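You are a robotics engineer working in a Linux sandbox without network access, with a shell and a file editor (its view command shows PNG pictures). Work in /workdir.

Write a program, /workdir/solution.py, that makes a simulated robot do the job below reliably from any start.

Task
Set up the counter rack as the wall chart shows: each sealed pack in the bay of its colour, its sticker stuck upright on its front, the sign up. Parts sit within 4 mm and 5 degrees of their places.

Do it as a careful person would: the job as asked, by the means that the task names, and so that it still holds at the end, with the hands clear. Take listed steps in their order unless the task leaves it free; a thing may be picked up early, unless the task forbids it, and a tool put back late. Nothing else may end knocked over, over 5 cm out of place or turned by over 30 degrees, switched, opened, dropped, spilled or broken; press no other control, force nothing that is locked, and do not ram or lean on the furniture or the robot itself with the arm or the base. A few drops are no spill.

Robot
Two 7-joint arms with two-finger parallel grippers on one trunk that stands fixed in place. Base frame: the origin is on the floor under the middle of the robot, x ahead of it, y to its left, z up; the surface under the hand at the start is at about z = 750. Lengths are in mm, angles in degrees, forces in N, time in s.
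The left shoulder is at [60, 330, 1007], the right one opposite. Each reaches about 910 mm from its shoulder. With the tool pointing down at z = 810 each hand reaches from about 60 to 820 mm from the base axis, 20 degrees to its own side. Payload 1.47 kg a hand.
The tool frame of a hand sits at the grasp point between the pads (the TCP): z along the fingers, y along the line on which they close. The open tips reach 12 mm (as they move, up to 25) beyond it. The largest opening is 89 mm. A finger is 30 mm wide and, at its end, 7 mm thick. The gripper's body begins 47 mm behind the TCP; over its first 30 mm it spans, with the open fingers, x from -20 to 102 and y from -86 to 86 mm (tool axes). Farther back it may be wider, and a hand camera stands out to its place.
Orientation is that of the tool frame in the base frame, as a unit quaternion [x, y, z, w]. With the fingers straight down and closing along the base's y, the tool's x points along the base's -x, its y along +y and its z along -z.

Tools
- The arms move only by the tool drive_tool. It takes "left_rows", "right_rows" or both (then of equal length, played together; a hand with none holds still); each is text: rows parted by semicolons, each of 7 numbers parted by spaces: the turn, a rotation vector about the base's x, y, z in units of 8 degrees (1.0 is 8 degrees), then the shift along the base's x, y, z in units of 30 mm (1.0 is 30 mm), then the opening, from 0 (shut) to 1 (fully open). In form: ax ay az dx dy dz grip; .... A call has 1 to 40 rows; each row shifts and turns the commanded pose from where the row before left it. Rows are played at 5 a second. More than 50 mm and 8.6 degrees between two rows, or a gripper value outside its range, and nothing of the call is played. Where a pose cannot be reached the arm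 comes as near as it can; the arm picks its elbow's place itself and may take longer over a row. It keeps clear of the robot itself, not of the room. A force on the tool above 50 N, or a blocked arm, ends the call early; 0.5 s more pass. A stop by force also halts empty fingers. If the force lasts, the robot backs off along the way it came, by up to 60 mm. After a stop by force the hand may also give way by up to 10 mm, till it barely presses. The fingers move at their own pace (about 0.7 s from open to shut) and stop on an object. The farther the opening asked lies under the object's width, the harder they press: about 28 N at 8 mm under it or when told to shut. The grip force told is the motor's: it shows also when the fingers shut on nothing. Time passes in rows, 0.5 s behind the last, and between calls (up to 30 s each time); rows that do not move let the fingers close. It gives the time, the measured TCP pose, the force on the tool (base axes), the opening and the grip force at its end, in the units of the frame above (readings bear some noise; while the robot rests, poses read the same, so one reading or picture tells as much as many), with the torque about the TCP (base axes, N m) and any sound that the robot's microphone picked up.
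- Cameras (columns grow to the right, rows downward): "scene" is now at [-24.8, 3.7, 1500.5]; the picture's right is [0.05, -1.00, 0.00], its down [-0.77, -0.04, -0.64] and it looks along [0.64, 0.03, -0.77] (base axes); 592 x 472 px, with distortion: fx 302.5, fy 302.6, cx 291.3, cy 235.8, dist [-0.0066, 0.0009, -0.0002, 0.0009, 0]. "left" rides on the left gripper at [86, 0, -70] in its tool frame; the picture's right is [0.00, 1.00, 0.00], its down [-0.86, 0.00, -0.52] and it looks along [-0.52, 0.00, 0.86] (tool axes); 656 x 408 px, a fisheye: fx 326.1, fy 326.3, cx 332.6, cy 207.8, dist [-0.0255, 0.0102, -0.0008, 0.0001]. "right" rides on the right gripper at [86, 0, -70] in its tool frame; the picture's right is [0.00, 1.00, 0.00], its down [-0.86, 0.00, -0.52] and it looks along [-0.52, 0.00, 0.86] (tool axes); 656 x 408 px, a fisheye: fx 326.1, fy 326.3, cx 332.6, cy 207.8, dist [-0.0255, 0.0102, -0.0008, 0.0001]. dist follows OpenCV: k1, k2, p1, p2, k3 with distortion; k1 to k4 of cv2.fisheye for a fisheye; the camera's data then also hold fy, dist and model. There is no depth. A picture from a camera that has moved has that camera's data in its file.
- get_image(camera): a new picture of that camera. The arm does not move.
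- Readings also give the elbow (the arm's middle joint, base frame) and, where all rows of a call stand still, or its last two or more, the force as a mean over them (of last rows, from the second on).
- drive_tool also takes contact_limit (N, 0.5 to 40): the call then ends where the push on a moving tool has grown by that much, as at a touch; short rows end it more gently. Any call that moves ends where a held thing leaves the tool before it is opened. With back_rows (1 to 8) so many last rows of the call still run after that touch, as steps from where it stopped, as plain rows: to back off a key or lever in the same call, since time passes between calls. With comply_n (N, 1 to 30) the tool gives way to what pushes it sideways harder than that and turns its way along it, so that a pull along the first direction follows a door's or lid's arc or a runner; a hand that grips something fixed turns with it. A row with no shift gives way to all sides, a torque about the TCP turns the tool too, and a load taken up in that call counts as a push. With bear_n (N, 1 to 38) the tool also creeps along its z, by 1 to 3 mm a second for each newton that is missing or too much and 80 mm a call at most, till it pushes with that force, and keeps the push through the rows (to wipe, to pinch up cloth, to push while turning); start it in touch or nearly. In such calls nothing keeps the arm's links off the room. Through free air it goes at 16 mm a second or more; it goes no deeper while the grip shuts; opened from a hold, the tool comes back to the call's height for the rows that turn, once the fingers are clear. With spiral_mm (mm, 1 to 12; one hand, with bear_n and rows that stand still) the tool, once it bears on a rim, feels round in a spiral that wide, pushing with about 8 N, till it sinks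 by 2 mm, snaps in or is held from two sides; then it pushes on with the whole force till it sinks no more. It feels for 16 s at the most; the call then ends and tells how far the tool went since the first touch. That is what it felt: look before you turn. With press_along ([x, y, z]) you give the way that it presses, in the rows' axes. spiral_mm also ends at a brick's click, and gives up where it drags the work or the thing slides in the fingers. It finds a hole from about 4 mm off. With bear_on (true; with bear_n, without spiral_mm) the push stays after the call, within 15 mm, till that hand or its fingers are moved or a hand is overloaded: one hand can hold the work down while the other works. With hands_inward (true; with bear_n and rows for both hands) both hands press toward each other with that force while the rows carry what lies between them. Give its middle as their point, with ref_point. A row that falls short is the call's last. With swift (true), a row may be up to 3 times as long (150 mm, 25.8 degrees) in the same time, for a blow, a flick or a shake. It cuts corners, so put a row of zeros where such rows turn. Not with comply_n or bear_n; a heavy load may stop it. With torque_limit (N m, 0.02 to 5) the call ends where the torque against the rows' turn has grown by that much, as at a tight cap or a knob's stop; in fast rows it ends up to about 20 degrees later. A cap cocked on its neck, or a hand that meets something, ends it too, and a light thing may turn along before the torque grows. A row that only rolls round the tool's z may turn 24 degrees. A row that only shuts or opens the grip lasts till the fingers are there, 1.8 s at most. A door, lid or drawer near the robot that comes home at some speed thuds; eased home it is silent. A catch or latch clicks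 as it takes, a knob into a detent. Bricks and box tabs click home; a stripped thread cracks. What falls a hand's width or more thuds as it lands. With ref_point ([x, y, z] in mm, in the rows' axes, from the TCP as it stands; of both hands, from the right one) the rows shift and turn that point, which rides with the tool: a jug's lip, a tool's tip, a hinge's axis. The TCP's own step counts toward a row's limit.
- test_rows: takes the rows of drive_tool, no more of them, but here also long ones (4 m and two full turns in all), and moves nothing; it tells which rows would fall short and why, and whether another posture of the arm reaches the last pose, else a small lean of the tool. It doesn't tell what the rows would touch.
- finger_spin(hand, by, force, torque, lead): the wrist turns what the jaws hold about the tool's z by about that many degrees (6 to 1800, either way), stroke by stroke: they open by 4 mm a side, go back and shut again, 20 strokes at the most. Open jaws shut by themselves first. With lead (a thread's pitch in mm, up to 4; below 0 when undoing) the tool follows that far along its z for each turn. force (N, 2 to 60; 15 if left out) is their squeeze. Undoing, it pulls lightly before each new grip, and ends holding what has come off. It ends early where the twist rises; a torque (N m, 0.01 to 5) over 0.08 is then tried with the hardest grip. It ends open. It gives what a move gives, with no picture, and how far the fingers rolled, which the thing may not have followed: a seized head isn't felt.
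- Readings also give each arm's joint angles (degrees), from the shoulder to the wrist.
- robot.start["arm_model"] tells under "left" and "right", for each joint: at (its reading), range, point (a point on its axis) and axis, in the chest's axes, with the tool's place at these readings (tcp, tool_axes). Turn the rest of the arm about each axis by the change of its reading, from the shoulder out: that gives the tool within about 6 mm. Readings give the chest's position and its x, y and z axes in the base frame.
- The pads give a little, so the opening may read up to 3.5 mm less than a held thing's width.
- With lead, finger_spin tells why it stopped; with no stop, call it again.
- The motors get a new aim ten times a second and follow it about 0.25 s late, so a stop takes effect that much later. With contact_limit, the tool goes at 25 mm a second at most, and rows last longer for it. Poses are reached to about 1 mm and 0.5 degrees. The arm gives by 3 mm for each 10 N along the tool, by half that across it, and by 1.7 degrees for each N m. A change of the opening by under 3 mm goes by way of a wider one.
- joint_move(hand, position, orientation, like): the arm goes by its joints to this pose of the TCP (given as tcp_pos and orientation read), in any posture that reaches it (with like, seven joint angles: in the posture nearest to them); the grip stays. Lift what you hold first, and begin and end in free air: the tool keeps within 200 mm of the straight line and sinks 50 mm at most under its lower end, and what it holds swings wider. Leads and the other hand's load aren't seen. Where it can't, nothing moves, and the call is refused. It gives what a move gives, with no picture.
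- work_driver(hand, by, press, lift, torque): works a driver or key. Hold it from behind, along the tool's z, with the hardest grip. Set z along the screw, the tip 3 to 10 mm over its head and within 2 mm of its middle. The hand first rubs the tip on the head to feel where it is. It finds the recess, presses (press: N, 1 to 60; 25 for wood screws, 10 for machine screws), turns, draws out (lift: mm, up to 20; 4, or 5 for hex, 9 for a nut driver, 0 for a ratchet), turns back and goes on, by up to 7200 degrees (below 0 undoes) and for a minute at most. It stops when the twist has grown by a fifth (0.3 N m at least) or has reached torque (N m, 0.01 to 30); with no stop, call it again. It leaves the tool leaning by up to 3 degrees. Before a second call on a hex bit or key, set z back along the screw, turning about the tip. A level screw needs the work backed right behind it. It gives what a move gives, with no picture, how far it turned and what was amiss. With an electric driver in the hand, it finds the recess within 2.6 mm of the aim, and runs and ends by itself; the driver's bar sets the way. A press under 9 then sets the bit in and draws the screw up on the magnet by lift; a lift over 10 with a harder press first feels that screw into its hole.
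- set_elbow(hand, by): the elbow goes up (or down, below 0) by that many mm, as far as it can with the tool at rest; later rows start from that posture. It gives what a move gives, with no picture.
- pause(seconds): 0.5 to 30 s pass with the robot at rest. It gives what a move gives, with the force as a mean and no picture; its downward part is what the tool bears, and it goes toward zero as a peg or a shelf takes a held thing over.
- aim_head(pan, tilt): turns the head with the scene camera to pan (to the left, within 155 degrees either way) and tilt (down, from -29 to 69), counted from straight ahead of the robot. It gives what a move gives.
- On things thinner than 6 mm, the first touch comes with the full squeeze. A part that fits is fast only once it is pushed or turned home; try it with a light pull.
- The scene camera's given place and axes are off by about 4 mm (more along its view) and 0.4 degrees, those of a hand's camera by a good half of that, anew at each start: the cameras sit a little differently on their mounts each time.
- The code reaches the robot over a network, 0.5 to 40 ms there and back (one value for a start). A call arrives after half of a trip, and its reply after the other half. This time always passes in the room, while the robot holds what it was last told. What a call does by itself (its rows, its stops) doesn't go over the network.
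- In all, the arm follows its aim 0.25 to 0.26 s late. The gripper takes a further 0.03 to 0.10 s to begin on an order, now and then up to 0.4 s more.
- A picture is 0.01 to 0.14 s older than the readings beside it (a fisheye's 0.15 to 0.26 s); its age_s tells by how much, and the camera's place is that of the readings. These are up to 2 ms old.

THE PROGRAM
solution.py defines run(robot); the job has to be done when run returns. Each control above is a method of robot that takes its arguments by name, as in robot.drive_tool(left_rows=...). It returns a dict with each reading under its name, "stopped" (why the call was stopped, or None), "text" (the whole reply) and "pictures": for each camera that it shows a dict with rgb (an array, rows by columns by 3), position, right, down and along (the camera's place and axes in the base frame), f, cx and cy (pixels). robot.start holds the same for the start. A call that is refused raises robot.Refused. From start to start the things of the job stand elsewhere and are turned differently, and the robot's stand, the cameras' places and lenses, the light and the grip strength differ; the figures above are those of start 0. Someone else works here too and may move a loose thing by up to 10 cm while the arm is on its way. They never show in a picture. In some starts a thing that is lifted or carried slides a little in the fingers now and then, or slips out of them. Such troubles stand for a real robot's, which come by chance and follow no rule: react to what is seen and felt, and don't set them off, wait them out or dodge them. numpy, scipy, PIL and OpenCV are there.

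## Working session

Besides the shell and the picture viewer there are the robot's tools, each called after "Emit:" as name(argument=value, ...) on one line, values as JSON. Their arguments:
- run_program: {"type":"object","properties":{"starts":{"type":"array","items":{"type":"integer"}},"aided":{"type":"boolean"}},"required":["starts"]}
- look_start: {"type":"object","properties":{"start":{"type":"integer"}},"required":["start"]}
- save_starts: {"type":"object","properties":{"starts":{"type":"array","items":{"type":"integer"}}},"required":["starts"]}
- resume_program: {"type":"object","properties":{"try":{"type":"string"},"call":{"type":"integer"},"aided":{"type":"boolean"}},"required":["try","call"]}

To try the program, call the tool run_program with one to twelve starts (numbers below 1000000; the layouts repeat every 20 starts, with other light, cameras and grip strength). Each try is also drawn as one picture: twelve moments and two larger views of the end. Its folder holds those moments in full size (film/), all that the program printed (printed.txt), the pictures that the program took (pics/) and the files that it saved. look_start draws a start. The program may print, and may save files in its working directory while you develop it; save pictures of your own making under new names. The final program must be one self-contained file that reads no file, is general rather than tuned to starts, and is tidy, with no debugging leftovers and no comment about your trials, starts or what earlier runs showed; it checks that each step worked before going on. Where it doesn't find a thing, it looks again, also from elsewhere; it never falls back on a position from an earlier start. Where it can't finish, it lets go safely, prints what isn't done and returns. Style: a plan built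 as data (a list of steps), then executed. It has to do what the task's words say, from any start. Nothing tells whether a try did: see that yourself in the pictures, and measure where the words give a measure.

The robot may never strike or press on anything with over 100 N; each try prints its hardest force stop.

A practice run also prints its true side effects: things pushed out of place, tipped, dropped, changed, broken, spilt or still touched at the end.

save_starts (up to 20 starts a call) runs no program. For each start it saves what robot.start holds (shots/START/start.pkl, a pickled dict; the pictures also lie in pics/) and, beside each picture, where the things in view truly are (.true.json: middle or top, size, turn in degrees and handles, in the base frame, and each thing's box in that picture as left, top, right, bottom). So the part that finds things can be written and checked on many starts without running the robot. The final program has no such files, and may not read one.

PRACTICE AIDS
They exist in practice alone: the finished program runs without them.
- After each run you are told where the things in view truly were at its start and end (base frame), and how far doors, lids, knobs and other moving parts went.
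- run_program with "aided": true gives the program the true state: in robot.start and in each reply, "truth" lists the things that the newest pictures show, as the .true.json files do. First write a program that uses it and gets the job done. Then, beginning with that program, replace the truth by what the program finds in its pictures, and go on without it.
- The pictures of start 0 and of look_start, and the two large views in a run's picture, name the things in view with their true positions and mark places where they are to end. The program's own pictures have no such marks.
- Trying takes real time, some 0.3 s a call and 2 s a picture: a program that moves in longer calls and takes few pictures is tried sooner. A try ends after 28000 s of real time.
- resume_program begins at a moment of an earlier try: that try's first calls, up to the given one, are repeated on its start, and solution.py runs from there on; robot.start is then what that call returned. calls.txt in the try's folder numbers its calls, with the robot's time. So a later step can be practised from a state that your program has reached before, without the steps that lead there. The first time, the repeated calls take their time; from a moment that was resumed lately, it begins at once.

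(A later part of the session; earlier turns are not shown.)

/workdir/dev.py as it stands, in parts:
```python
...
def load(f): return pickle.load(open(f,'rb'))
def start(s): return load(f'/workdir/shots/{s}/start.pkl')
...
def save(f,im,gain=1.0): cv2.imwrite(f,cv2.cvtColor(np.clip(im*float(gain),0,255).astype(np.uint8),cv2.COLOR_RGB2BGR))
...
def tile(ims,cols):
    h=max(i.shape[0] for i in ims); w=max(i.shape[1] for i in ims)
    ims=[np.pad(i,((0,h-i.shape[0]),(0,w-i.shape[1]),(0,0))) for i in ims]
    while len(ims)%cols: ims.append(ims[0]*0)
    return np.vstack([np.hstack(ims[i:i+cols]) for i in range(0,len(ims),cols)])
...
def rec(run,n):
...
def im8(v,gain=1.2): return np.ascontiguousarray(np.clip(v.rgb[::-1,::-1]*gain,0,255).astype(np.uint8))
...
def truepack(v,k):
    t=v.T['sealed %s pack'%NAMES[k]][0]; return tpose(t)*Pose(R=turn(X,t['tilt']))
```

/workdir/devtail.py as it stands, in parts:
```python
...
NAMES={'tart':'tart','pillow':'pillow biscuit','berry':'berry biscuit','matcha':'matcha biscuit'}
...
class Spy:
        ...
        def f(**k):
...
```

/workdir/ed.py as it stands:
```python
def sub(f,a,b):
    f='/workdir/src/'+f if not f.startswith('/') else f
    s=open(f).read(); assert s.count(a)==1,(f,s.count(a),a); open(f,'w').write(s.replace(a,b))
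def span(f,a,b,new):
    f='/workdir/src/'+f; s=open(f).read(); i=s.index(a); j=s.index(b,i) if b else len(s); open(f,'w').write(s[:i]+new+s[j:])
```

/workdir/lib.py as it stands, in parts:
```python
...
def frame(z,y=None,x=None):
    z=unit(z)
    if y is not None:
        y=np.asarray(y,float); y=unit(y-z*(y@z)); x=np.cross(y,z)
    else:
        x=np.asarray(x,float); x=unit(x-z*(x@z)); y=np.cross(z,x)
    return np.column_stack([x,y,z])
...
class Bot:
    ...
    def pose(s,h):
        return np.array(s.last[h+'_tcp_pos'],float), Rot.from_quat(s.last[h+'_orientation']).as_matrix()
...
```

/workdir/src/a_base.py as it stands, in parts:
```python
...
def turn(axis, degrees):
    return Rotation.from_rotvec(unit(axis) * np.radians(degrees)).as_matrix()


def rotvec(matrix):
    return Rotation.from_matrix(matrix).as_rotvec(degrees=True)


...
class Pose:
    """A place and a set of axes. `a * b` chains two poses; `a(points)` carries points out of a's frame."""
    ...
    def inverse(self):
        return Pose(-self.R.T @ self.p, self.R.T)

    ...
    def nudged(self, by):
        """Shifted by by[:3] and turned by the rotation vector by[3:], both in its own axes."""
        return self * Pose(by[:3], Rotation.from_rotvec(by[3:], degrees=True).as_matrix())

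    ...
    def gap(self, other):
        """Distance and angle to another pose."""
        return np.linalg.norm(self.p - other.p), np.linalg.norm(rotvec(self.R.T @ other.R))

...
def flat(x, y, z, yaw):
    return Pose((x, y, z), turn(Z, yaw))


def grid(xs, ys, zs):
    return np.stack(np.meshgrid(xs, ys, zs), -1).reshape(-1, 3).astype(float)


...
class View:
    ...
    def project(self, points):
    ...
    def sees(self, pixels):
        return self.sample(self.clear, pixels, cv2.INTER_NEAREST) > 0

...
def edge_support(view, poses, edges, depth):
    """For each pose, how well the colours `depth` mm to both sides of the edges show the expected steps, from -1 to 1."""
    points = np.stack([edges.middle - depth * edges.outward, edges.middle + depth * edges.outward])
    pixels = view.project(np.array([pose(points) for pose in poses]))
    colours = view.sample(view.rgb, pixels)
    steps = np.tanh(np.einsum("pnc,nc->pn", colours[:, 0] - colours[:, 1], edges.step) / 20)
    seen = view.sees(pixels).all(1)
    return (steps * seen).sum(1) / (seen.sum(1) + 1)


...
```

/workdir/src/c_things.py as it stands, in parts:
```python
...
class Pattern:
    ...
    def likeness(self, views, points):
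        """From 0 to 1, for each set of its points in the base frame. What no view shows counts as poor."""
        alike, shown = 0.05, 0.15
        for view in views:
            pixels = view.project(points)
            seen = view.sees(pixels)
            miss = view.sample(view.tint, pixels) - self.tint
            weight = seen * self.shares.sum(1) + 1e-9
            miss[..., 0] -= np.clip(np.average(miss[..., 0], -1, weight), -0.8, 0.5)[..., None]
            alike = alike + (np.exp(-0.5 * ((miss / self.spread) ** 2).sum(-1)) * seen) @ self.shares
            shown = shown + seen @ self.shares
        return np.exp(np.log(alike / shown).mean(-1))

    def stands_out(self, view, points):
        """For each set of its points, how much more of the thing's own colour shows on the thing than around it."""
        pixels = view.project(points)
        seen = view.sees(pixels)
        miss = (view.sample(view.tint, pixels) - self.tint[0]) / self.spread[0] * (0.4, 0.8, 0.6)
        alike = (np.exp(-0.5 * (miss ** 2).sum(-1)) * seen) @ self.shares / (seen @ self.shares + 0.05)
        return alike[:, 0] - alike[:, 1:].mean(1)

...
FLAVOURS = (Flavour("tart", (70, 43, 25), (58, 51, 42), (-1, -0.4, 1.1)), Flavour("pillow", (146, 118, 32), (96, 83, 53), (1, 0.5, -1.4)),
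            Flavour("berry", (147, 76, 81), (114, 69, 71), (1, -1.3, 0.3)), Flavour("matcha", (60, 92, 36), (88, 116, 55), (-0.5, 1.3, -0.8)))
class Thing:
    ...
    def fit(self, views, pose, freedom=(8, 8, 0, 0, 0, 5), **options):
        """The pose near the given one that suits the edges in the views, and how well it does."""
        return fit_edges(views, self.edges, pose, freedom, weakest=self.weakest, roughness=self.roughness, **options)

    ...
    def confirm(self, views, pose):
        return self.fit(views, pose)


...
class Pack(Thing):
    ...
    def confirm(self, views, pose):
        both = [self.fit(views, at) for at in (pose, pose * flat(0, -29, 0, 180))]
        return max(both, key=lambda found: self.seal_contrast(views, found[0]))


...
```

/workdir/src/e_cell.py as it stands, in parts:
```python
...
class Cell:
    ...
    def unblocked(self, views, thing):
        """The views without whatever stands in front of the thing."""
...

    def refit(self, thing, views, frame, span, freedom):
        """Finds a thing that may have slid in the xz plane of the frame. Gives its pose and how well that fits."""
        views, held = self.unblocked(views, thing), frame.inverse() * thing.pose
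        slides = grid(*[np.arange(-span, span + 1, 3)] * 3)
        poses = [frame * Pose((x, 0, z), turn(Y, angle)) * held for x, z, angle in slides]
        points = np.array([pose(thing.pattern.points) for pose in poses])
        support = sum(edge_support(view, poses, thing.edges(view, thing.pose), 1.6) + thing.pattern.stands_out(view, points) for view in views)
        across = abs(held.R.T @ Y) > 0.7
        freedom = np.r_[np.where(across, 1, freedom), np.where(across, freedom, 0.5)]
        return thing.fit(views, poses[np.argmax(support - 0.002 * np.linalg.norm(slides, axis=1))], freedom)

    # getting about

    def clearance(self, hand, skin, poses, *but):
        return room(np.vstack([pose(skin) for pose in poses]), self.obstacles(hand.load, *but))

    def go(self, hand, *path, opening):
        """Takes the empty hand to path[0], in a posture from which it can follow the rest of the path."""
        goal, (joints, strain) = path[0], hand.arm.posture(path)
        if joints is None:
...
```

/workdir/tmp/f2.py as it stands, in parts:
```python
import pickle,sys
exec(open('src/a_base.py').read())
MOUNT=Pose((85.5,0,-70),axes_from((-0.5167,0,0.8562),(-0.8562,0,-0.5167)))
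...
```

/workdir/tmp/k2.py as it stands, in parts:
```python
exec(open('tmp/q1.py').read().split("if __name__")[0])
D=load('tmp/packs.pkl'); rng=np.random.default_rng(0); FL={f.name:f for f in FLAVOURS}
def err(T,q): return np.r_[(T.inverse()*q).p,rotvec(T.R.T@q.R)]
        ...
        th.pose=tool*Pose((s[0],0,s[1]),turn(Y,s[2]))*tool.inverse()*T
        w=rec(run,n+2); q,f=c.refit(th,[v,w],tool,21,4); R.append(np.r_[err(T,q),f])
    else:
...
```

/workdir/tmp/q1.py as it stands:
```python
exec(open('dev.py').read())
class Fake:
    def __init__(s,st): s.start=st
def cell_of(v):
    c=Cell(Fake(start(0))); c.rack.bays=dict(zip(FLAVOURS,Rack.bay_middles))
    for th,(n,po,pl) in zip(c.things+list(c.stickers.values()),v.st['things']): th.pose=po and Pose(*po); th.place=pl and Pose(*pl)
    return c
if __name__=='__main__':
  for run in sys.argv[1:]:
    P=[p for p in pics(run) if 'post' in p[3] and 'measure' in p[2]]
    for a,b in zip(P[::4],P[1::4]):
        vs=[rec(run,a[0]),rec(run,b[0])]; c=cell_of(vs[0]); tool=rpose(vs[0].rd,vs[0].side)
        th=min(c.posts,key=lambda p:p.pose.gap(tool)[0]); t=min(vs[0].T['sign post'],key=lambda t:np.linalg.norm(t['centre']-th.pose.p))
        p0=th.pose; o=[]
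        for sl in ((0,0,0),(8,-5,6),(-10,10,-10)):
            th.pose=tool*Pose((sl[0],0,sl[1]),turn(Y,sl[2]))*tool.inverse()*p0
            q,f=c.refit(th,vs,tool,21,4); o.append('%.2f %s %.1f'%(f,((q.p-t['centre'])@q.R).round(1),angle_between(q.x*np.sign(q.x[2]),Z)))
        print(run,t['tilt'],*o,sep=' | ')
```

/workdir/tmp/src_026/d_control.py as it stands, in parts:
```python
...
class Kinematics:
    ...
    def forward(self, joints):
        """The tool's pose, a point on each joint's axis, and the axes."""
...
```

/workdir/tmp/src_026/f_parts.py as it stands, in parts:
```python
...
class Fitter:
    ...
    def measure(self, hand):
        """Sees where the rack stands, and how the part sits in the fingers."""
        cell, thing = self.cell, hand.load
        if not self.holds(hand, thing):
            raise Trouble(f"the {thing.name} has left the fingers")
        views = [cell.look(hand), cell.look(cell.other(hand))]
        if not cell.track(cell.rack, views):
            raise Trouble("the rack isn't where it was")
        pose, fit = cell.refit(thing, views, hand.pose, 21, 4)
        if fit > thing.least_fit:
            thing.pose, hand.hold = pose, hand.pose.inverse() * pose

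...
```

View /workdir/tmp/o.png

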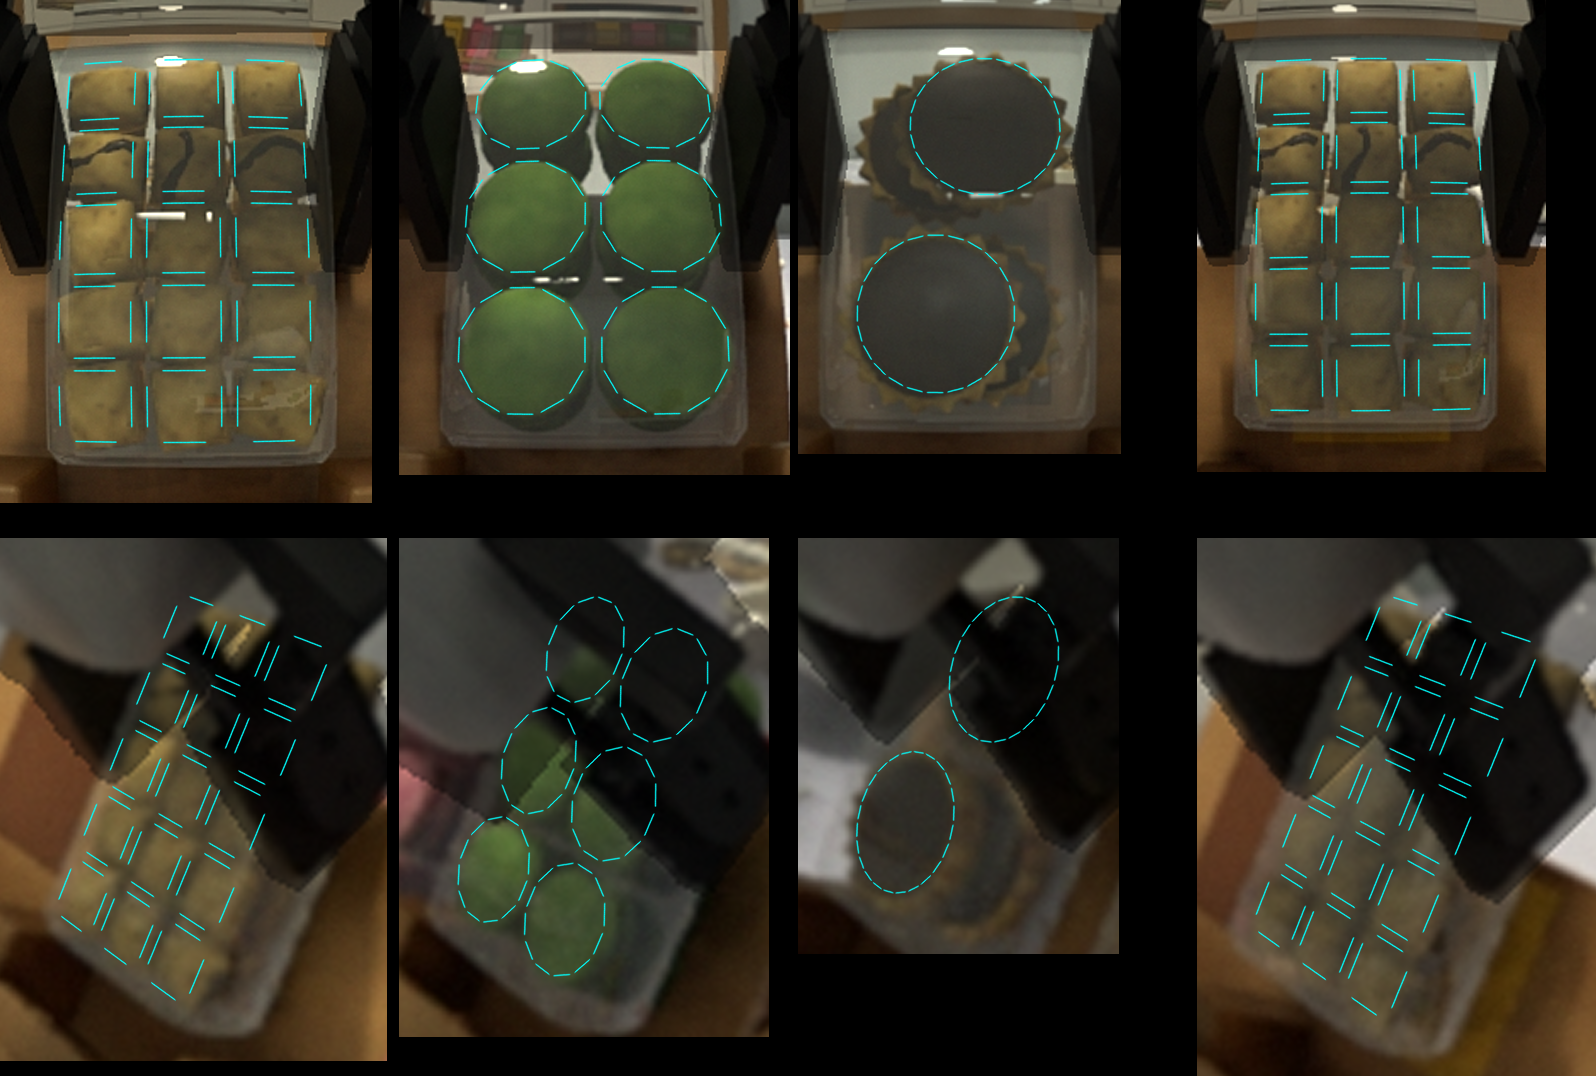

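```bash
cd /workdir; python3 - <<'E'
from ed import *
sub('a_base.py','return (steps * seen).sum(1) / (seen.sum(1) + 1)','return (steps * seen).mean(1)')
sub('c_things.py','@ self.shares / (seen @ self.shares + 0.05)','@ self.shares')
span('e_cell.py','    def refit','    # getting about','''    def refit(self, thing, views, frame, span):
        """Finds a thing that may have slid in the xz plane of the frame. Gives its pose and how well that fits."""
        views, held = self.unblocked(views, thing), frame.inverse() * thing.pose
        edges = [thing.edges(view, thing.pose) for view in views]

        def merit(poses):
            points = np.array([pose(thing.pattern.points) for pose in poses])
            support = sum(edge_support(view, poses, lines, 1.6) + thing.pattern.stands_out(view, points) for view, lines in zip(views, edges))
            return support - 0.002 * np.array([np.hypot(*pose.gap(thing.pose)) for pose in poses])

        slides = grid(*[np.arange(-span, span + 1, 3)] * 3)
        poses = [frame * Pose((x, 0, z), turn(Y, angle)) * held for x, z, angle in slides]
        across = abs(held.R.T @ Y) > 0.7
        freedom = np.r_[np.where(across, 1, 4), np.where(across, 4, 0.5)]
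        merits, fits = merit(poses), [thing.fit(views, thing.pose, freedom)]
        for _ in range(5):
            fits.append(thing.fit(views, poses[merits.argmax()], freedom))
            merits[np.linalg.norm(slides - slides[merits.argmax()], axis=1) < 8] = -np.inf
        return fits[merit([pose for pose, _ in fits]).argmax()]

''')
sub('f_parts.py','hand.pose, 21, 4)','hand.pose, 21)')
E
sed -i 's/tool,21,4)/tool,21)/' tmp/k2.py tmp/q1.py; time OMP_NUM_THREADS=1 ./py tmp/k2.py held
```

```text
   024_start14 89 [-0.44  0.    1.23  3.78 -0.    0.03  0.91]
   024_start14 94 [-0.86  0.25  1.53  4.56 -0.01  0.01  0.96]
   024_start14 100 [-0.59  0.17  2.04  5.09  0.   -0.03  0.93]
   024_start14 105 [-0.38  1.    2.9   6.61  0.04 -0.05  0.94]
   024_start14 111 [-1.25  0.19  1.01  4.09 -0.09 -0.07  0.94]
   024_start3 92 [-0.56  0.85  2.33  5.06  0.02  0.02  0.9 ]
   024_start3 98 [-0.22  0.78  3.85  6.98  0.05 -0.2   0.85]
   025_start14 89 [-0.91  0.43  1.1   3.09 -0.08 -0.19  0.87]
   025_start3 86 [-0.44  0.43  1.39  3.39  0.08  0.17  0.95]
   025_start3 91 [-0.23  0.16  2.02  5.19  0.13  0.11  0.93]
   025_start8 91 [-0.01  0.48  0.77  4.77  0.01  0.02  0.97]
   025_start8 96 [ 0.07  0.43  0.45 -8.5  -0.   -0.02  0.71]
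   026_start0 88 [  0.04  -4.28  10.85 -14.16   0.03  -0.06   0.68]
   026_start0 93 [-0.54  0.85  2.02  4.64 -0.02 -0.06  0.96]
   026_start12 135 [-0.87  0.5   0.51  3.43  0.03  0.04  0.92]
   026_start18 94 [  0.33  -6.01  13.38 -15.7    0.02  -0.07   0.54]
   026_start2 102 [-0.47  0.57  1.43  4.81  0.09  0.05  0.91]
   026_start2 159 [-0.36 -6.81 13.41 -8.87  0.06  0.03  0.64]
   026_start2 170 [ -0.46  -0.1    1.6  -14.31  -0.04  -0.06   0.62]
   026_start2 181 [-0.28  0.29  0.1   3.36  0.07  0.13  0.96]
held tart 35 med [-0.42  0.25  0.98  1.95  0.02  0.01  0.93] 
      std [0.41 1.73 3.41 5.74 0.05 0.11 0.11] min [0.54] max [1.]
   024_start14 63 [-0.59 15.84 -0.71 -6.29  0.01 -0.01  0.6 ]
   025_start14 58 [-1.18 -0.14  2.1   3.27  0.02 -0.22  0.52]
   026_start0 62 [ 0.26 17.25 -1.04  2.49  0.    0.03  0.59]
   026_start1 32 [  0.76  14.69   0.33 -11.7    0.06  -0.01   0.46]
   026_start11 27 [-0.73 -0.28 -0.16 -2.23 -0.   -0.09  0.37]
   026_start11 32 [ -0.26   6.1    4.06 -25.08   0.05   0.13   0.68]
   026_start11 68 [-1.32  0.36  0.17 -3.55 -0.07 -0.03  0.42]
   026_start18 64 [ 0.27  0.23 -0.52 -3.79  0.01  0.21  0.69]
   026_start2 61 [-0.63  2.71 -4.58  4.59  0.03  0.01  0.76]
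held pillow 31 med [-0.24  0.36 -0.68 -0.38  0.01 -0.01  0.68] 
      std [0.59 4.69 1.56 5.17 0.04 0.09 0.11] min [0.37] max [0.81]
   024_start14 32 [-0.14  1.49 -3.35  3.84 -0.01  0.01  0.58]
   025_start3 31 [  0.38  -0.58   2.72 -11.08  -0.    -0.04   0.63]
   026_start10 32 [ 0.75  3.19 -5.32  8.02  0.03  0.    0.79]
   026_start10 75 [ 1.16  3.12 -1.92  4.23 -0.12  0.1   0.79]
held berry 26 med [ 0.46  0.18 -0.61  0.97  0.03  0.05  0.84] 
      std [0.53 0.93 1.43 3.26 0.07 0.12 0.12] min [0.54] max [0.96]
held matcha 12 med [ 0.77 -0.13  0.16 -0.14  0.03  0.02  0.88] 
      std [0.4  0.43 0.61 0.63 0.06 0.15 0.04] min [0.82] max [0.96]
real	2m47.848s
user	2m44.108s
sys	0m5.577s
```

```bash
cd /workdir; cat > tmp/k6.py <<'E'
exec(open('tmp/q1.py').read().split("if __name__")[0])
D=load('tmp/packs.pkl'); rng=np.random.default_rng(0); FL={f.name:f for f in FLAVOURS}
def err(T,q): return np.r_[(T.inverse()*q).p[1:],rotvec(T.R.T@q.R)[0]]
for run,n,k,bad in (('026_start0',88,'tart',(-4.28,10.85,-14.16)),('026_start2',170,'tart',(-.1,1.6,-14.3)),('024_start14',105,'tart',(1,2.9,6.6)),('024_start14',63,'pillow',(15.84,-.7,-6.3)),('026_start0',62,'pillow',(17.25,-1,2.5)),('026_start11',32,'pillow',(6.1,4.06,-25)),('026_start10',32,'berry',(3.19,-5.32,8)),('025_start3',31,'berry',(-.58,2.7,-11))):
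    vs=[rec(run,n),rec(run,n+2)]; T=truepack(vs[0],k); c=cell_of(vs[0]); th=c.packs[FL[k]]; th.pose=T; vs=c.unblocked(vs,th)
    print(run,n,k)
    for nm,p in (('true',T),('fit1',th.fit(vs[:1],T,(1,4,4,4,.5,.5))[0]),('fit2',th.fit(vs,T,(1,4,4,4,.5,.5))[0]),('bad',T.nudged(np.r_[0,bad,0,0]))):
        print('   ',nm,err(T,p),np.array([[edge_support(v,[p],th.edges(v,p),1.6)[0],th.pattern.stands_out(v,p(th.pattern.points)[None])[0],v.sees(v.project(p(th.edges(v,p).middle))).mean()] for v in vs]).ravel())
E
OMP_NUM_THREADS=1 ./py tmp/k6.py
```

```text
026_start0 88 tart
    true [0. 0. 0.] [0.65 0.69 1.   0.28 0.13 0.65]
    fit1 [0.59 0.67 0.43] [0.67 0.68 1.   0.26 0.11 0.62]
    fit2 [0.65 0.6  1.89] [0.68 0.67 1.   0.29 0.05 0.65]
    bad [ -4.28  10.85 -14.16] [0.31 0.65 1.   0.05 0.11 0.67]
026_start2 170 tart
    true [0. 0. 0.] [0.53 0.58 1.   0.19 0.07 0.69]
    fit1 [0.28 0.82 1.09] [0.56 0.57 1.   0.17 0.07 0.62]
    fit2 [0.4  0.4  2.07] [0.57 0.57 1.   0.19 0.01 0.65]
    bad [ -0.1   1.6 -14.3] [0.24 0.53 1.   0.07 0.16 0.6 ]
024_start14 105 tart
    true [0. 0. 0.] [0.64 0.44 1.   0.21 0.02 0.5 ]
    fit1 [0.46 0.95 0.75] [0.69 0.46 1.   0.17 0.   0.5 ]
    fit2 [0.65 0.65 2.43] [0.69 0.45 1.   0.23 0.01 0.5 ]
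    bad [1.  2.9 6.6] [0.67 0.58 1.   0.21 0.03 0.5 ]
024_start14 63 pillow
    true [0. 0. 0.] [0.32 0.72 0.98 0.1  0.27 0.52]
    fit1 [ 0.06 -0.46 -1.64] [0.4  0.73 0.97 0.1  0.32 0.52]
    fit2 [ 0.09 -0.61 -1.44] [0.4  0.73 0.97 0.1  0.31 0.52]
    bad [15.84 -0.7  -6.3 ] [0.2  0.46 0.8  0.02 0.05 0.3 ]
026_start0 62 pillow
    true [0. 0. 0.] [0.44 0.84 0.97 0.13 0.23 0.53]
    fit1 [ 0.22  0.17 -0.99] [0.45 0.84 0.97 0.12 0.27 0.53]
    fit2 [ 0.09  0.64 -0.81] [0.45 0.84 0.97 0.12 0.24 0.53]
    bad [17.25 -1.    2.5 ] [0.33 0.52 0.82 0.03 0.04 0.28]
026_start11 32 pillow
    true [0. 0. 0.] [0.27 0.84 0.97 0.05 0.17 0.53]
    fit1 [ 0.31  0.55 -0.72] [0.33 0.84 0.98 0.06 0.22 0.53]
    fit2 [-0.2   1.49 -1.94] [0.32 0.84 0.97 0.07 0.28 0.53]
    bad [  6.1    4.06 -25.  ] [ 0.11  0.69  0.88 -0.01  0.12  0.42]
026_start10 32 berry
    true [0. 0. 0.] [0.5  0.75 1.   0.06 0.35 0.53]
    fit1 [0.47 0.01 0.06] [0.58 0.73 0.99 0.11 0.37 0.53]
    fit2 [ 0.96 -1.25  2.49] [0.58 0.72 0.99 0.2  0.41 0.5 ]
    bad [ 3.19 -5.32  8.  ] [0.44 0.77 1.   0.02 0.28 0.49]
025_start3 31 berry
    true [0. 0. 0.] [0.55 0.65 1.   0.13 0.41 0.51]
    fit1 [-0.19  0.55  0.07] [0.54 0.65 1.   0.13 0.41 0.51]
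    fit2 [-0.22  0.59  0.61] [0.54 0.65 1.   0.13 0.39 0.53]
    bad [ -0.58   2.7  -11.  ] [0.43 0.68 1.   0.02 0.31 0.5 ]
```

```bash
cd /workdir; python3 - <<'E'
s=open('tmp/k2.py').read()
s=s.replace("w=rec(run,n+2); q,f","w=rec(run,n+2); keep=th.pose; th.pose=T; u=c.unblocked([v,w][:NV],th); th.pose=keep; c.unblocked=lambda *a:u; q,f").replace("D=load","NV=int(os.environ.get('NV',2)); D=load")
open('tmp/k2.py','w').write(s)
E
export OMP_NUM_THREADS=1; (NV=1 ./py tmp/k2.py held > tmp/o1.txt &  NV=2 ./py tmp/k2.py held > tmp/o2.txt; wait); cat tmp/o1.txt; echo; cat tmp/o2.txt
```

```text
   024_start14 94 [-0.87  0.29  2.23  5.03  0.01 -0.08  1.  ]
   024_start14 100 [-0.6   0.03  2.42  4.61  0.02 -0.05  0.98]
   024_start14 105 [-0.41  1.06  1.72  5.52  0.04 -0.05  1.  ]
   024_start14 111 [-1.28  0.14  1.54  4.22 -0.02 -0.12  1.  ]
   024_start3 92 [-0.59  0.86  3.3   5.33  0.02 -0.07  0.96]
   024_start3 98 [-0.21  0.83  4.53  7.2  -0.   -0.27  0.94]
   025_start14 89 [-1.02  0.91  3.86  7.44 -0.07 -0.13  0.9 ]
   025_start14 94 [-0.69 -0.43  1.69  4.03  0.03 -0.19  0.96]
   025_start3 86 [-0.48  0.6   2.76  5.61  0.08  0.    1.  ]
   025_start3 91 [-0.24  0.22  1.31  4.16  0.06  0.09  1.  ]
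   025_start8 96 [ 0.07  0.69  2.09  3.14  0.03 -0.04  1.  ]
   026_start0 88 [ 0.1   1.02  2.31  5.01 -0.   -0.13  1.  ]
   026_start0 93 [-0.53  1.03  1.81  4.82 -0.   -0.1   1.  ]
   026_start12 135 [-1.02  0.58  2.16  4.6  -0.01 -0.16  1.  ]
   026_start12 140 [-0.68 -0.55  2.23  3.89 -0.04 -0.23  1.  ]
   026_start18 89 [-0.31  0.94  1.15  3.83  0.05 -0.2   1.  ]
   026_start2 86 [-0.45  0.57  1.32  4.1   0.02  0.02  0.98]
   026_start2 91 [-0.61  0.13  1.23  3.83  0.01 -0.    0.98]
   026_start2 97 [-0.43  0.67  2.47  5.13  0.04 -0.02  0.98]
   026_start2 108 [-1.17  0.51  1.3   4.72 -0.08 -0.21  0.98]
   026_start2 113 [-0.52 -0.39  1.3   3.25 -0.04 -0.12  0.98]
   026_start2 165 [-1.17  0.03  0.96  3.63 -0.   -0.03  0.98]
held tart 35 med [-0.45  0.29  1.31  3.83  0.   -0.05  1.  ] 
      std [0.42 0.43 1.05 1.96 0.03 0.08 0.02] min [0.9] max [1.]
   024_start14 58 [-0.11  0.39  0.5   6.12 -0.05 -0.01  0.43]
   024_start3 55 [-0.4   4.05 -2.21  6.81  0.12 -0.15  0.68]
   025_start14 58 [-1.04  0.24  1.01  5.61 -0.02 -0.23  0.56]
   025_start3 60 [-0.81 -0.48  0.43 -3.05 -0.02  0.01  0.75]
   026_start1 27 [ 0.45 -0.03  3.54  8.25 -0.05  0.07  0.58]
   026_start10 127 [ 0.16 -0.28  1.64 -3.96 -0.02  0.06  0.81]
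   026_start11 27 [-0.83 -0.16  0.78 -2.   -0.   -0.11  0.44]
   026_start11 32 [-0.46  0.73  0.66  2.56 -0.01 -0.08  0.43]
   026_start18 64 [ 0.21  0.33 -0.43 -4.98 -0.    0.11  0.75]
   026_start2 61 [-0.57  0.61  0.44  4.1   0.06 -0.08  0.66]
held pillow 31 med [-0.39  0.33  0.43  1.03 -0.01 -0.07  0.73] 
      std [0.63 0.89 1.17 3.08 0.04 0.11 0.12] min [0.43] max [0.88]
   025_start5 33 [ 0.76  0.64 -0.3   4.07  0.   -0.12  0.84]
held berry 26 med [ 0.47  0.01  0.14 -0.81  0.01  0.03  0.86] 
      std [0.57 0.62 0.6  1.65 0.03 0.13 0.07] min [0.63] max [0.96]
   025_start5 125 [ 0.78  0.95  0.02  3.32 -0.09 -0.03  0.84]
   026_start18 204 [ 0.9   1.03 -0.09  3.85  0.04  0.22  0.88]
held matcha 12 med [0.79 0.02 0.1  0.69 0.01 0.03 0.88] 
      std [0.41 0.59 0.48 1.89 0.06 0.13 0.05] min [0.83] max [0.96]

   024_start14 89 [-0.44  0.    1.23  3.78 -0.    0.03  0.91]
   024_start14 94 [-0.86  0.25  1.53  4.56 -0.01  0.01  0.96]
   024_start14 100 [-0.59  0.17  2.04  5.09  0.   -0.03  0.93]
   024_start14 105 [-0.38  1.    2.9   6.61  0.04 -0.05  0.94]
   024_start14 111 [-1.25  0.19  1.01  4.09 -0.09 -0.07  0.94]
   024_start3 92 [-0.56  0.85  2.33  5.06  0.02  0.02  0.9 ]
   024_start3 98 [-0.22  0.78  3.85  6.98  0.05 -0.2   0.85]
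   025_start14 89 [-0.91  0.43  1.1   3.09 -0.08 -0.19  0.87]
   025_start3 86 [-0.44  0.43  1.39  3.39  0.08  0.17  0.95]
   025_start3 91 [-0.23  0.16  2.02  5.19  0.13  0.11  0.93]
   025_start8 91 [-0.01  0.48  0.77  4.77  0.01  0.02  0.97]
   025_start8 96 [0.17 1.14 1.44 6.02 0.07 0.01 0.91]
   026_start0 88 [ 0.09  1.12  3.05  6.45 -0.03 -0.14  0.89]
   026_start0 93 [-0.54  0.85  2.02  4.64 -0.02 -0.06  0.96]
   026_start12 135 [-0.87  0.5   0.51  3.43  0.03  0.04  0.92]
   026_start2 102 [-0.47  0.57  1.43  4.81  0.09  0.05  0.91]
   026_start2 181 [-0.28  0.29  0.1   3.36  0.07  0.13  0.96]
held tart 35 med [-0.44  0.28  0.77  2.78  0.02  0.02  0.94] 
      std [0.41 0.45 1.07 2.06 0.05 0.1  0.03] min [0.85] max [0.99]
   025_start14 58 [-1.18 -0.14  2.1   3.27  0.02 -0.22  0.52]
   026_start1 32 [ 0.87 -0.01 -1.74 -3.26  0.09  0.06  0.56]
   026_start11 27 [-0.73 -0.28 -0.16 -2.23 -0.   -0.09  0.37]
   026_start11 32 [-0.36  0.07  3.04  1.19  0.01 -0.08  0.48]
   026_start11 68 [-1.32  0.36  0.17 -3.55 -0.07 -0.03  0.42]
   026_start18 64 [ 0.27  0.23 -0.52 -3.79  0.01  0.21  0.69]
   026_start2 61 [-0.65  0.31  1.32  3.97  0.12 -0.07  0.62]
held pillow 31 med [-0.24  0.27 -0.39 -0.21  0.01 -0.03  0.67] 
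      std [0.61 0.54 1.38 1.88 0.05 0.09 0.11] min [0.37] max [0.81]
held berry 26 med [ 0.5   0.08 -0.5   0.97  0.05  0.07  0.87] 
      std [0.54 0.52 0.74 1.5  0.06 0.13 0.1 ] min [0.54] max [0.96]
held matcha 12 med [ 0.77 -0.13  0.16 -0.14  0.03  0.02  0.88] 
      std [0.4  0.43 0.61 0.63 0.06 0.15 0.04] min [0.82] max [0.96]
```

```bash
cd /workdir; grep -n 'seat the tart' runs/026_start2/log.txt; awk '/>> seat the tart pack$/{f=1} f' runs/026_start2/log.txt | cut -c1-175 | head -60
```

```text
65:E >> seat the tart pack
112:E >> seat the tart pack: the tart pack won't go in
115:E >> seat the tart pack: the right hand didn't arrive (out of reach)
176:E >> seat the tart pack: the tart pack won't go in
177:E >> Not done: seat the tart pack
E >> seat the tart pack
E plan ('tart pack', 'left', [0], 17)
  #72 drive r park/go [ 328 -560 1078] F [-0.6, 0.8, 0.4] w 88.9  
  #73 drive l approach/go [ 520  161 1022] F [-0.2, 0.9, -0.3] w 66.0  
  #74 joint l install/approach/go/swing [ 512  438 1026] F [-0.7, -0.7, 0.1] w 66.0  [-93 -43  75 118  15  64  65]
  #75 drive l approach/go [511 437 847] F [0.1, 0.4, -0.2] w 66.0  
  #77 pic l install/approach/look
E track tart pack True fit 0.16 moved [1.2 2.6] err [2.9 0.3 0. ] y0.9 t0/0
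  #79 drive l install/pick_up [514 438 839] F [-0.3, 0.5, -0.6] w 66.0  
  #80 drive l install/pick_up/feel [513 438 779] F [0.5, 0.2, 0.3] w 66.0  
  #81 drive l install/pick_up/grip [513 438 779] F [-0.7, 0.3, 1.3] w 55.9  
  #82 drive l carry_out/install [561 244 878] F [0.1, -0.7, 0.1] w 55.9  
  #84 drive r watch/go [488 130 954] F [-0.4, -0.2, 0.6] w 88.9  
  #86 pic l insert/measure/look
  #88 pic r insert/measure/look
E track rack True fit 0.66 moved [0.5 0.3] err [-0.2 -1.3  0. ] y0.1 t0/0
E truepack tart pack [-0.4 -0.5  0.4] -0
  #89 drive l install/insert/feel [568 244 860] F [0.4, 0.5, -0.1] w 55.9  
  #91 pic l insert/measure/look
  #93 pic r insert/measure/look
E track rack True fit 0.76 moved [0.2 0.1] err [-0.4 -1.3  0. ] y0.0 t0/0
E truepack tart pack [-0.3  0.3 -0.4] -0
  #94 drive l install/insert/feel [565 245 856] F [0.0, 0.3, -0.9] w 55.9  
  #95 drive l install/insert [561 245 878] F [0.5, -0.4, 0.8] w 55.9  
  #97 pic l insert/measure/look
  #99 pic r insert/measure/look
E track rack True fit 0.72 moved [0.2 0. ] err [-0.2 -1.4  0. ] y0.1 t0/0
E truepack tart pack [-0.6 -0.6  0. ] 0
  #100 drive l install/insert/feel [565 244 861] F [0.4, -0.2, 0.1] w 55.9  
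  #102 pic l insert/measure/look
  #104 pic r insert/measure/look
E track rack True fit 0.68 moved [0.2 0.2] err [-0.3 -1.3  0. ] y-0.1 t0/0
E truepack tart pack [-0.2  0.2 -0.1] 0
  #105 drive l install/insert/feel [564 243 858] F [0.5, 0.2, -0.5] w 55.9  
  #106 drive l install/insert [564 246 879] F [0.6, 0.5, -0.8] w 55.9  
  #108 pic l insert/measure/look
  #110 pic r insert/measure/look
E track rack True fit 0.71 moved [0.2 0.1] err [-0.2 -1.4  0. ] y-0.0 t0/0
E truepack tart pack [ 0.2 -0.   0.2] 0
  #111 drive l install/insert/feel [566 245 861] F [-0.4, 0.4, -1.1] w 55.9  
  #113 pic l insert/measure/look
  #115 pic r insert/measure/look
E track rack True fit 0.69 moved [0.2 0. ] err [-0.4 -1.4  0. ] y-0.0 t0/0
E truepack tart pack [-0.4  0.8 -0.5] 0
  #116 drive l install/insert/feel [565 245 858] F [0.1, 0.2, -0.2] w 55.9  
  #117 drive l install/insert [563 246 875] F [0.6, 0.4, -0.5] w 55.9  
E TROUBLE the tart pack won't go in
E >> seat the tart pack: the tart pack won't go in
  #118 drive r park/go [488 129 970] F [-0.2, -0.1, -0.3] w 88.9  
E TROUBLE the right hand didn't arrive (out of reach)
E >> seat the tart pack: the right hand didn't arrive (out of reach)
  #120 drive r park/go [ 329 -561 1083] F [-0.6, 0.4, 0.1] w 88.9  
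  #121 drive l put_down/carry [511 439 796] F [-0.2, 0.1, -0.7] w 55.9  
  #122 drive l free_hands/put_down/feel [511 438 780] F [-0.9, -0.7, -0.3] w 55.9  
  #123 drive l put_down/let_go/grip [511 438 780] F [0.1, -0.2, -0.2] w 63.8  
  #124 drive l put_down/let_go [514 411 828] F [-1.0, -0.8, 0.8] w 63.8  
  #125 drive l carry_out/free_hands [514 390 862] F [-0.2, 0.3, 0.3] w 63.8  
  #127 drive l park/go [ 328  562 1079] F [0.1, -0.1, 0.8] w 63.8  
  #128 joint r carry_out/survey/go/swing [ 510 -230 1049] F [-0.2, -0.2, -0.1] w 88.9  [  65   -6  -50  107   -4   76 -164]
  #130 pic r carry_out/survey/look
```

```bash
cd /workdir; cat > tmp/k3.py <<'E'
exec(open('dev.py').read())
ims=[im8(rec('026_start2',n),1.4) for n in (91,93,97,99,102,104)]
save('tmp/o.png',tile(ims,2))
E
./py tmp/k3.py
```

```text
(no output)
```

View /workdir/tmp/o.png

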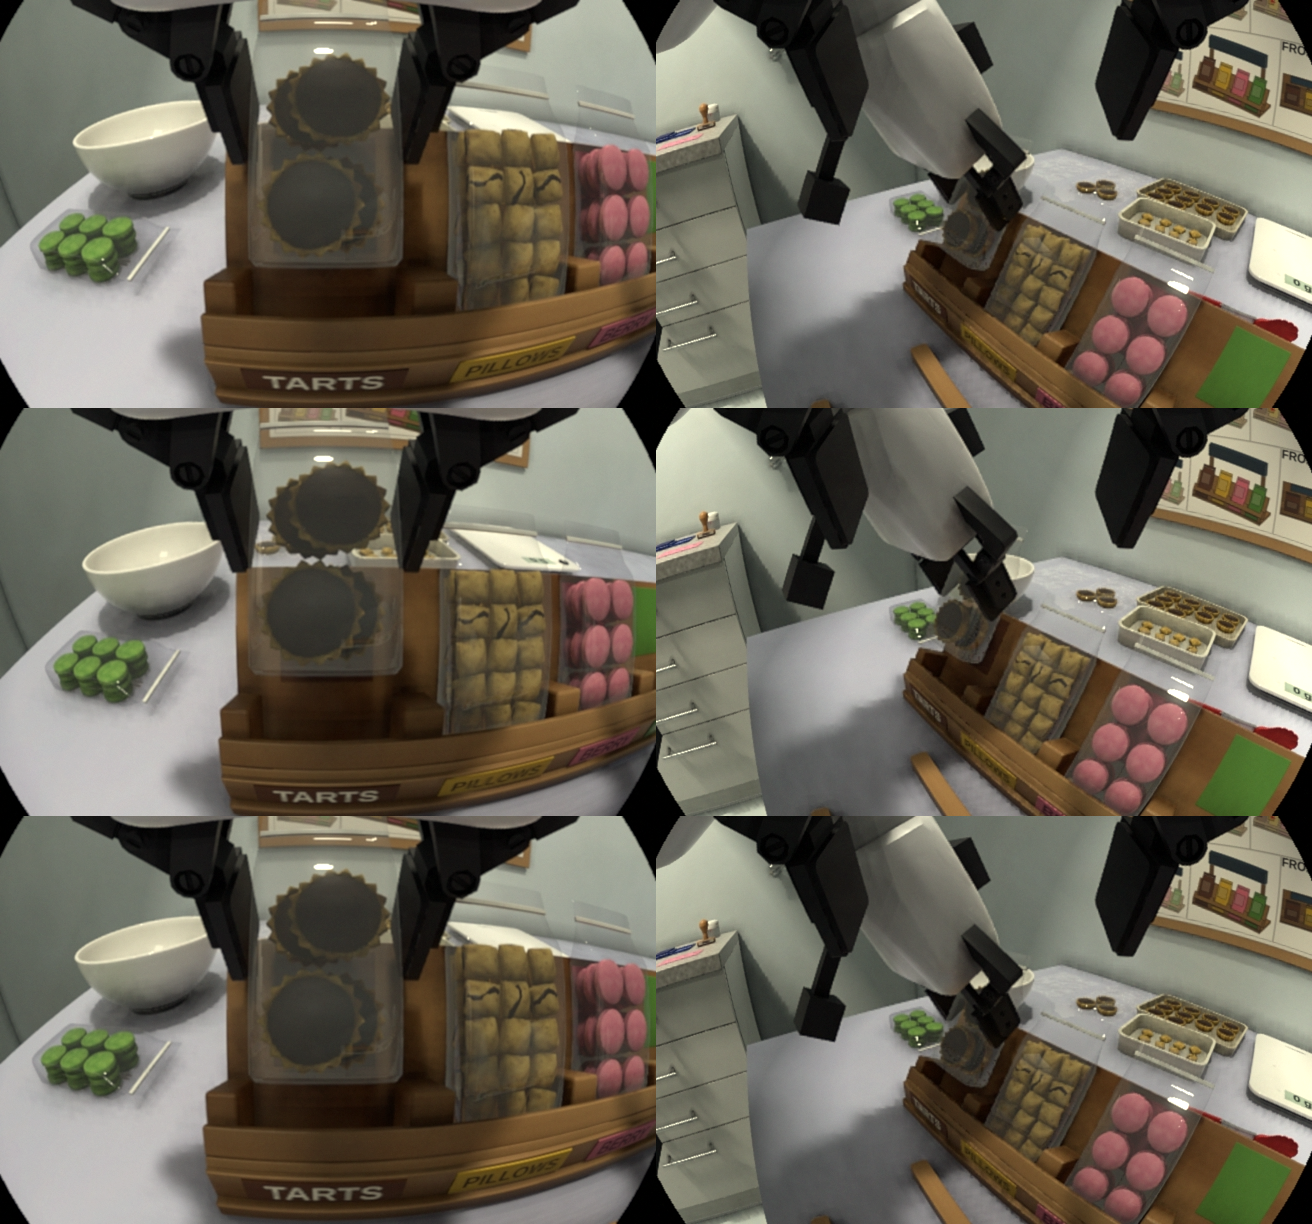

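```bash
cd /workdir; grep -nE '^ *(94|118)[^0-9]' runs/026_start2/calls.txt | cut -c1-600; cat > tmp/t1.py <<'E'
exec(open('dev.py').read())
v=rec('026_start2',91)
for k in v.rd: 
    if 'elbow' in k or 'joint' in k or 'tcp' in k: print(k,v.rd[k])
for h in ('left','right'):
    K=Kinematics(start(2),h); print(K.forward(np.array(v.rd[h+'_joint angles']))[1], K.limits.T)
E
./py tmp/t1.py; ls runs/026_start2/film
```

```text
94:94 157.3 s drive_tool
118:118 180.4 s drive_tool
left_tcp_pos [567.8, 244.3, 860.5]
left_joint angles [-85.3, -45.7, 98.6, 134.2, 82.9, 29.9, 138.0]
left_elbow [93.9, 115.2, 1208.3]
right_tcp_pos [488.0, 129.5, 954.0]
right_joint angles [36.2, 13.1, 10.9, 118.2, 4.5, 14.5, 169.4]
right_elbow [146.2, -253.8, 1283.0]
left joints allow a turn about the tool's z of [150.0, -30.0]
right joints allow a turn about the tool's z of [10.0, -120.0]
[[  60.07  329.99 1006.9 ]
 [  60.07  329.99 1006.9 ]
 [  42.83  121.01 1211.58]
 [  94.05  111.27 1205.95]
 [ 397.44  186.52 1045.94]
 [ 397.44  186.52 1045.94]
 [ 492.82  241.34  990.48]] [[-175. -116. -175.   -3. -175.  -95. -175.]
 [ 175.  118.  175.  181.  175.  178.  175.]]
[[  59.93 -330.01 1006.9 ]
 [  59.93 -330.01 1006.9 ]
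 [ 113.55 -290.83 1292.28]
 [ 148.16 -253.1  1280.57]
 [ 354.58  -22.86 1114.05]
 [ 354.58  -22.86 1114.05]
 [ 436.58   61.13 1076.7 ]] [[-175. -116. -175.   -3. -175.  -95. -175.]
 [ 175.  118.  175.  181.  175.  178.  175.]]
00_0s.png
01_23s.png
02_52s.png
03_68s.png
04_89s.png
05_109s.png
06_131s.png
07_157s.png
08_186s.png
09_221s.png
10_267s.png
11_309s.png
```

View /workdir/runs/026_start2/film.png

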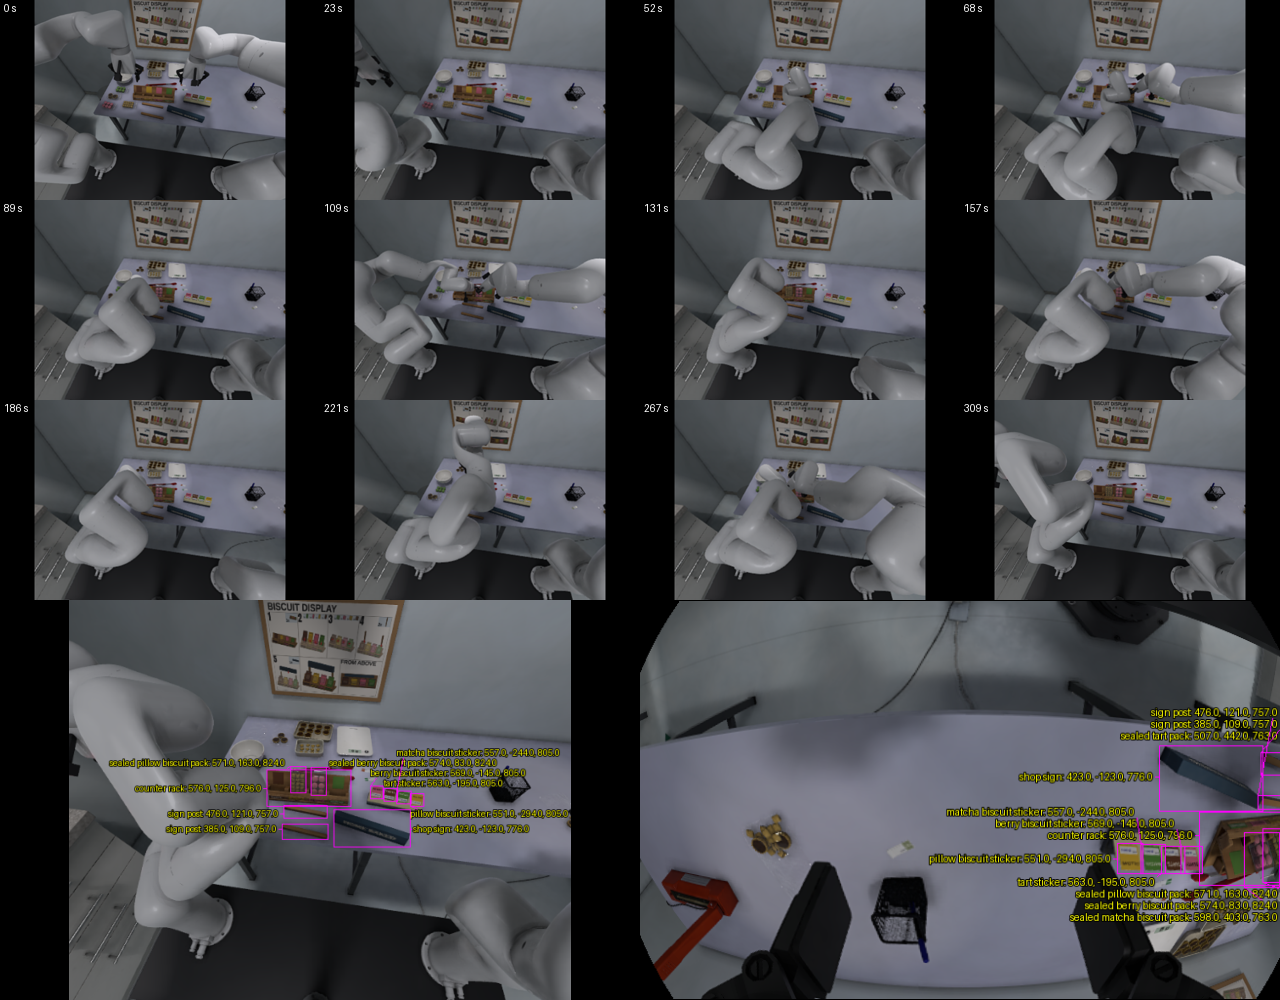

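```bash
cd /workdir; cat > tmp/k7.py <<'E'
exec(open('tmp/q1.py').read().split("if __name__")[0])
D=load('tmp/packs.pkl'); rng=np.random.default_rng(0); FL={f.name:f for f in FLAVOURS}
def err(T,q): return np.r_[(T.inverse()*q).p[1:],rotvec(T.R.T@q.R)[0]]
RK=[]
for k in NAMES:
  R=[]
  for run,n,kk,kd,tilt in D:
    if kk!=k or kd!='held' or (run=='026_start12' and k=='berry'): continue
    v=rec(run,n); T=truepack(v,k); c=cell_of(v); th=c.packs[FL[k]]; th.pose=T; vs=c.unblocked([v],th); o=[]
    for s in (-6,6):
        q,f=th.fit(vs,T.nudged(np.r_[0,0,s/4,s,0,0]),(1,20,20,20,.5,.5),reaches=(4,3,2,2,2)); o+=[*err(T,q)]
    R.append(o+[f])
    t=v.T['counter rack'][0]; q,f=c.rack.confirm(c.unblocked([v],c.rack),c.rack.pose); RK.append([*err(flat(*t['centre'][:2],750,t['yaw']),q)[:1],(flat(*t['centre'][:2],750,t['yaw']).inverse()*q).p[0],f,c.rack.pattern.likeness(c.unblocked([v],c.rack),q(c.rack.pattern.points)[None])[0]])
  R=np.array(R); print(k,np.median(R,0),R.std(0),abs(R-np.median(R,0)).max(0))
RK=np.array(RK); print(RK.mean(0),RK.std(0),RK.min(0),RK.max(0))
E
OMP_NUM_THREADS=1 ./py tmp/k7.py
```

```text
tart [0.08 0.89 1.02 0.1  0.92 1.21 1.  ] [0.38 0.62 0.66 0.38 0.63 0.67 0.01] [1.   2.34 2.6  1.   2.31 2.54 0.04]
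pillow [ 0.07 -0.33 -1.95  0.1  -0.35 -1.62  0.75] [0.71 0.85 0.69 0.68 0.84 0.7  0.11] [2.4  2.59 1.69 2.3  2.61 1.75 0.38]
berry [ 0.07  0.07 -0.1   0.07  0.08 -0.    0.86] [0.29 0.56 0.32 0.29 0.56 0.32 0.08] [0.61 1.41 0.85 0.61 1.41 0.86 0.24]
matcha [-0.15 -0.21 -0.53 -0.14 -0.2  -0.43  0.88] [0.5  0.62 0.32 0.5  0.62 0.32 0.05] [1.35 1.05 0.62 1.36 1.05 0.64 0.08]
[ 0.16 -0.15  0.86  0.62] [0.69 0.57 0.1  0.09] [-1.62 -1.42  0.62  0.43] [1.77 1.3  1.   0.76]
```

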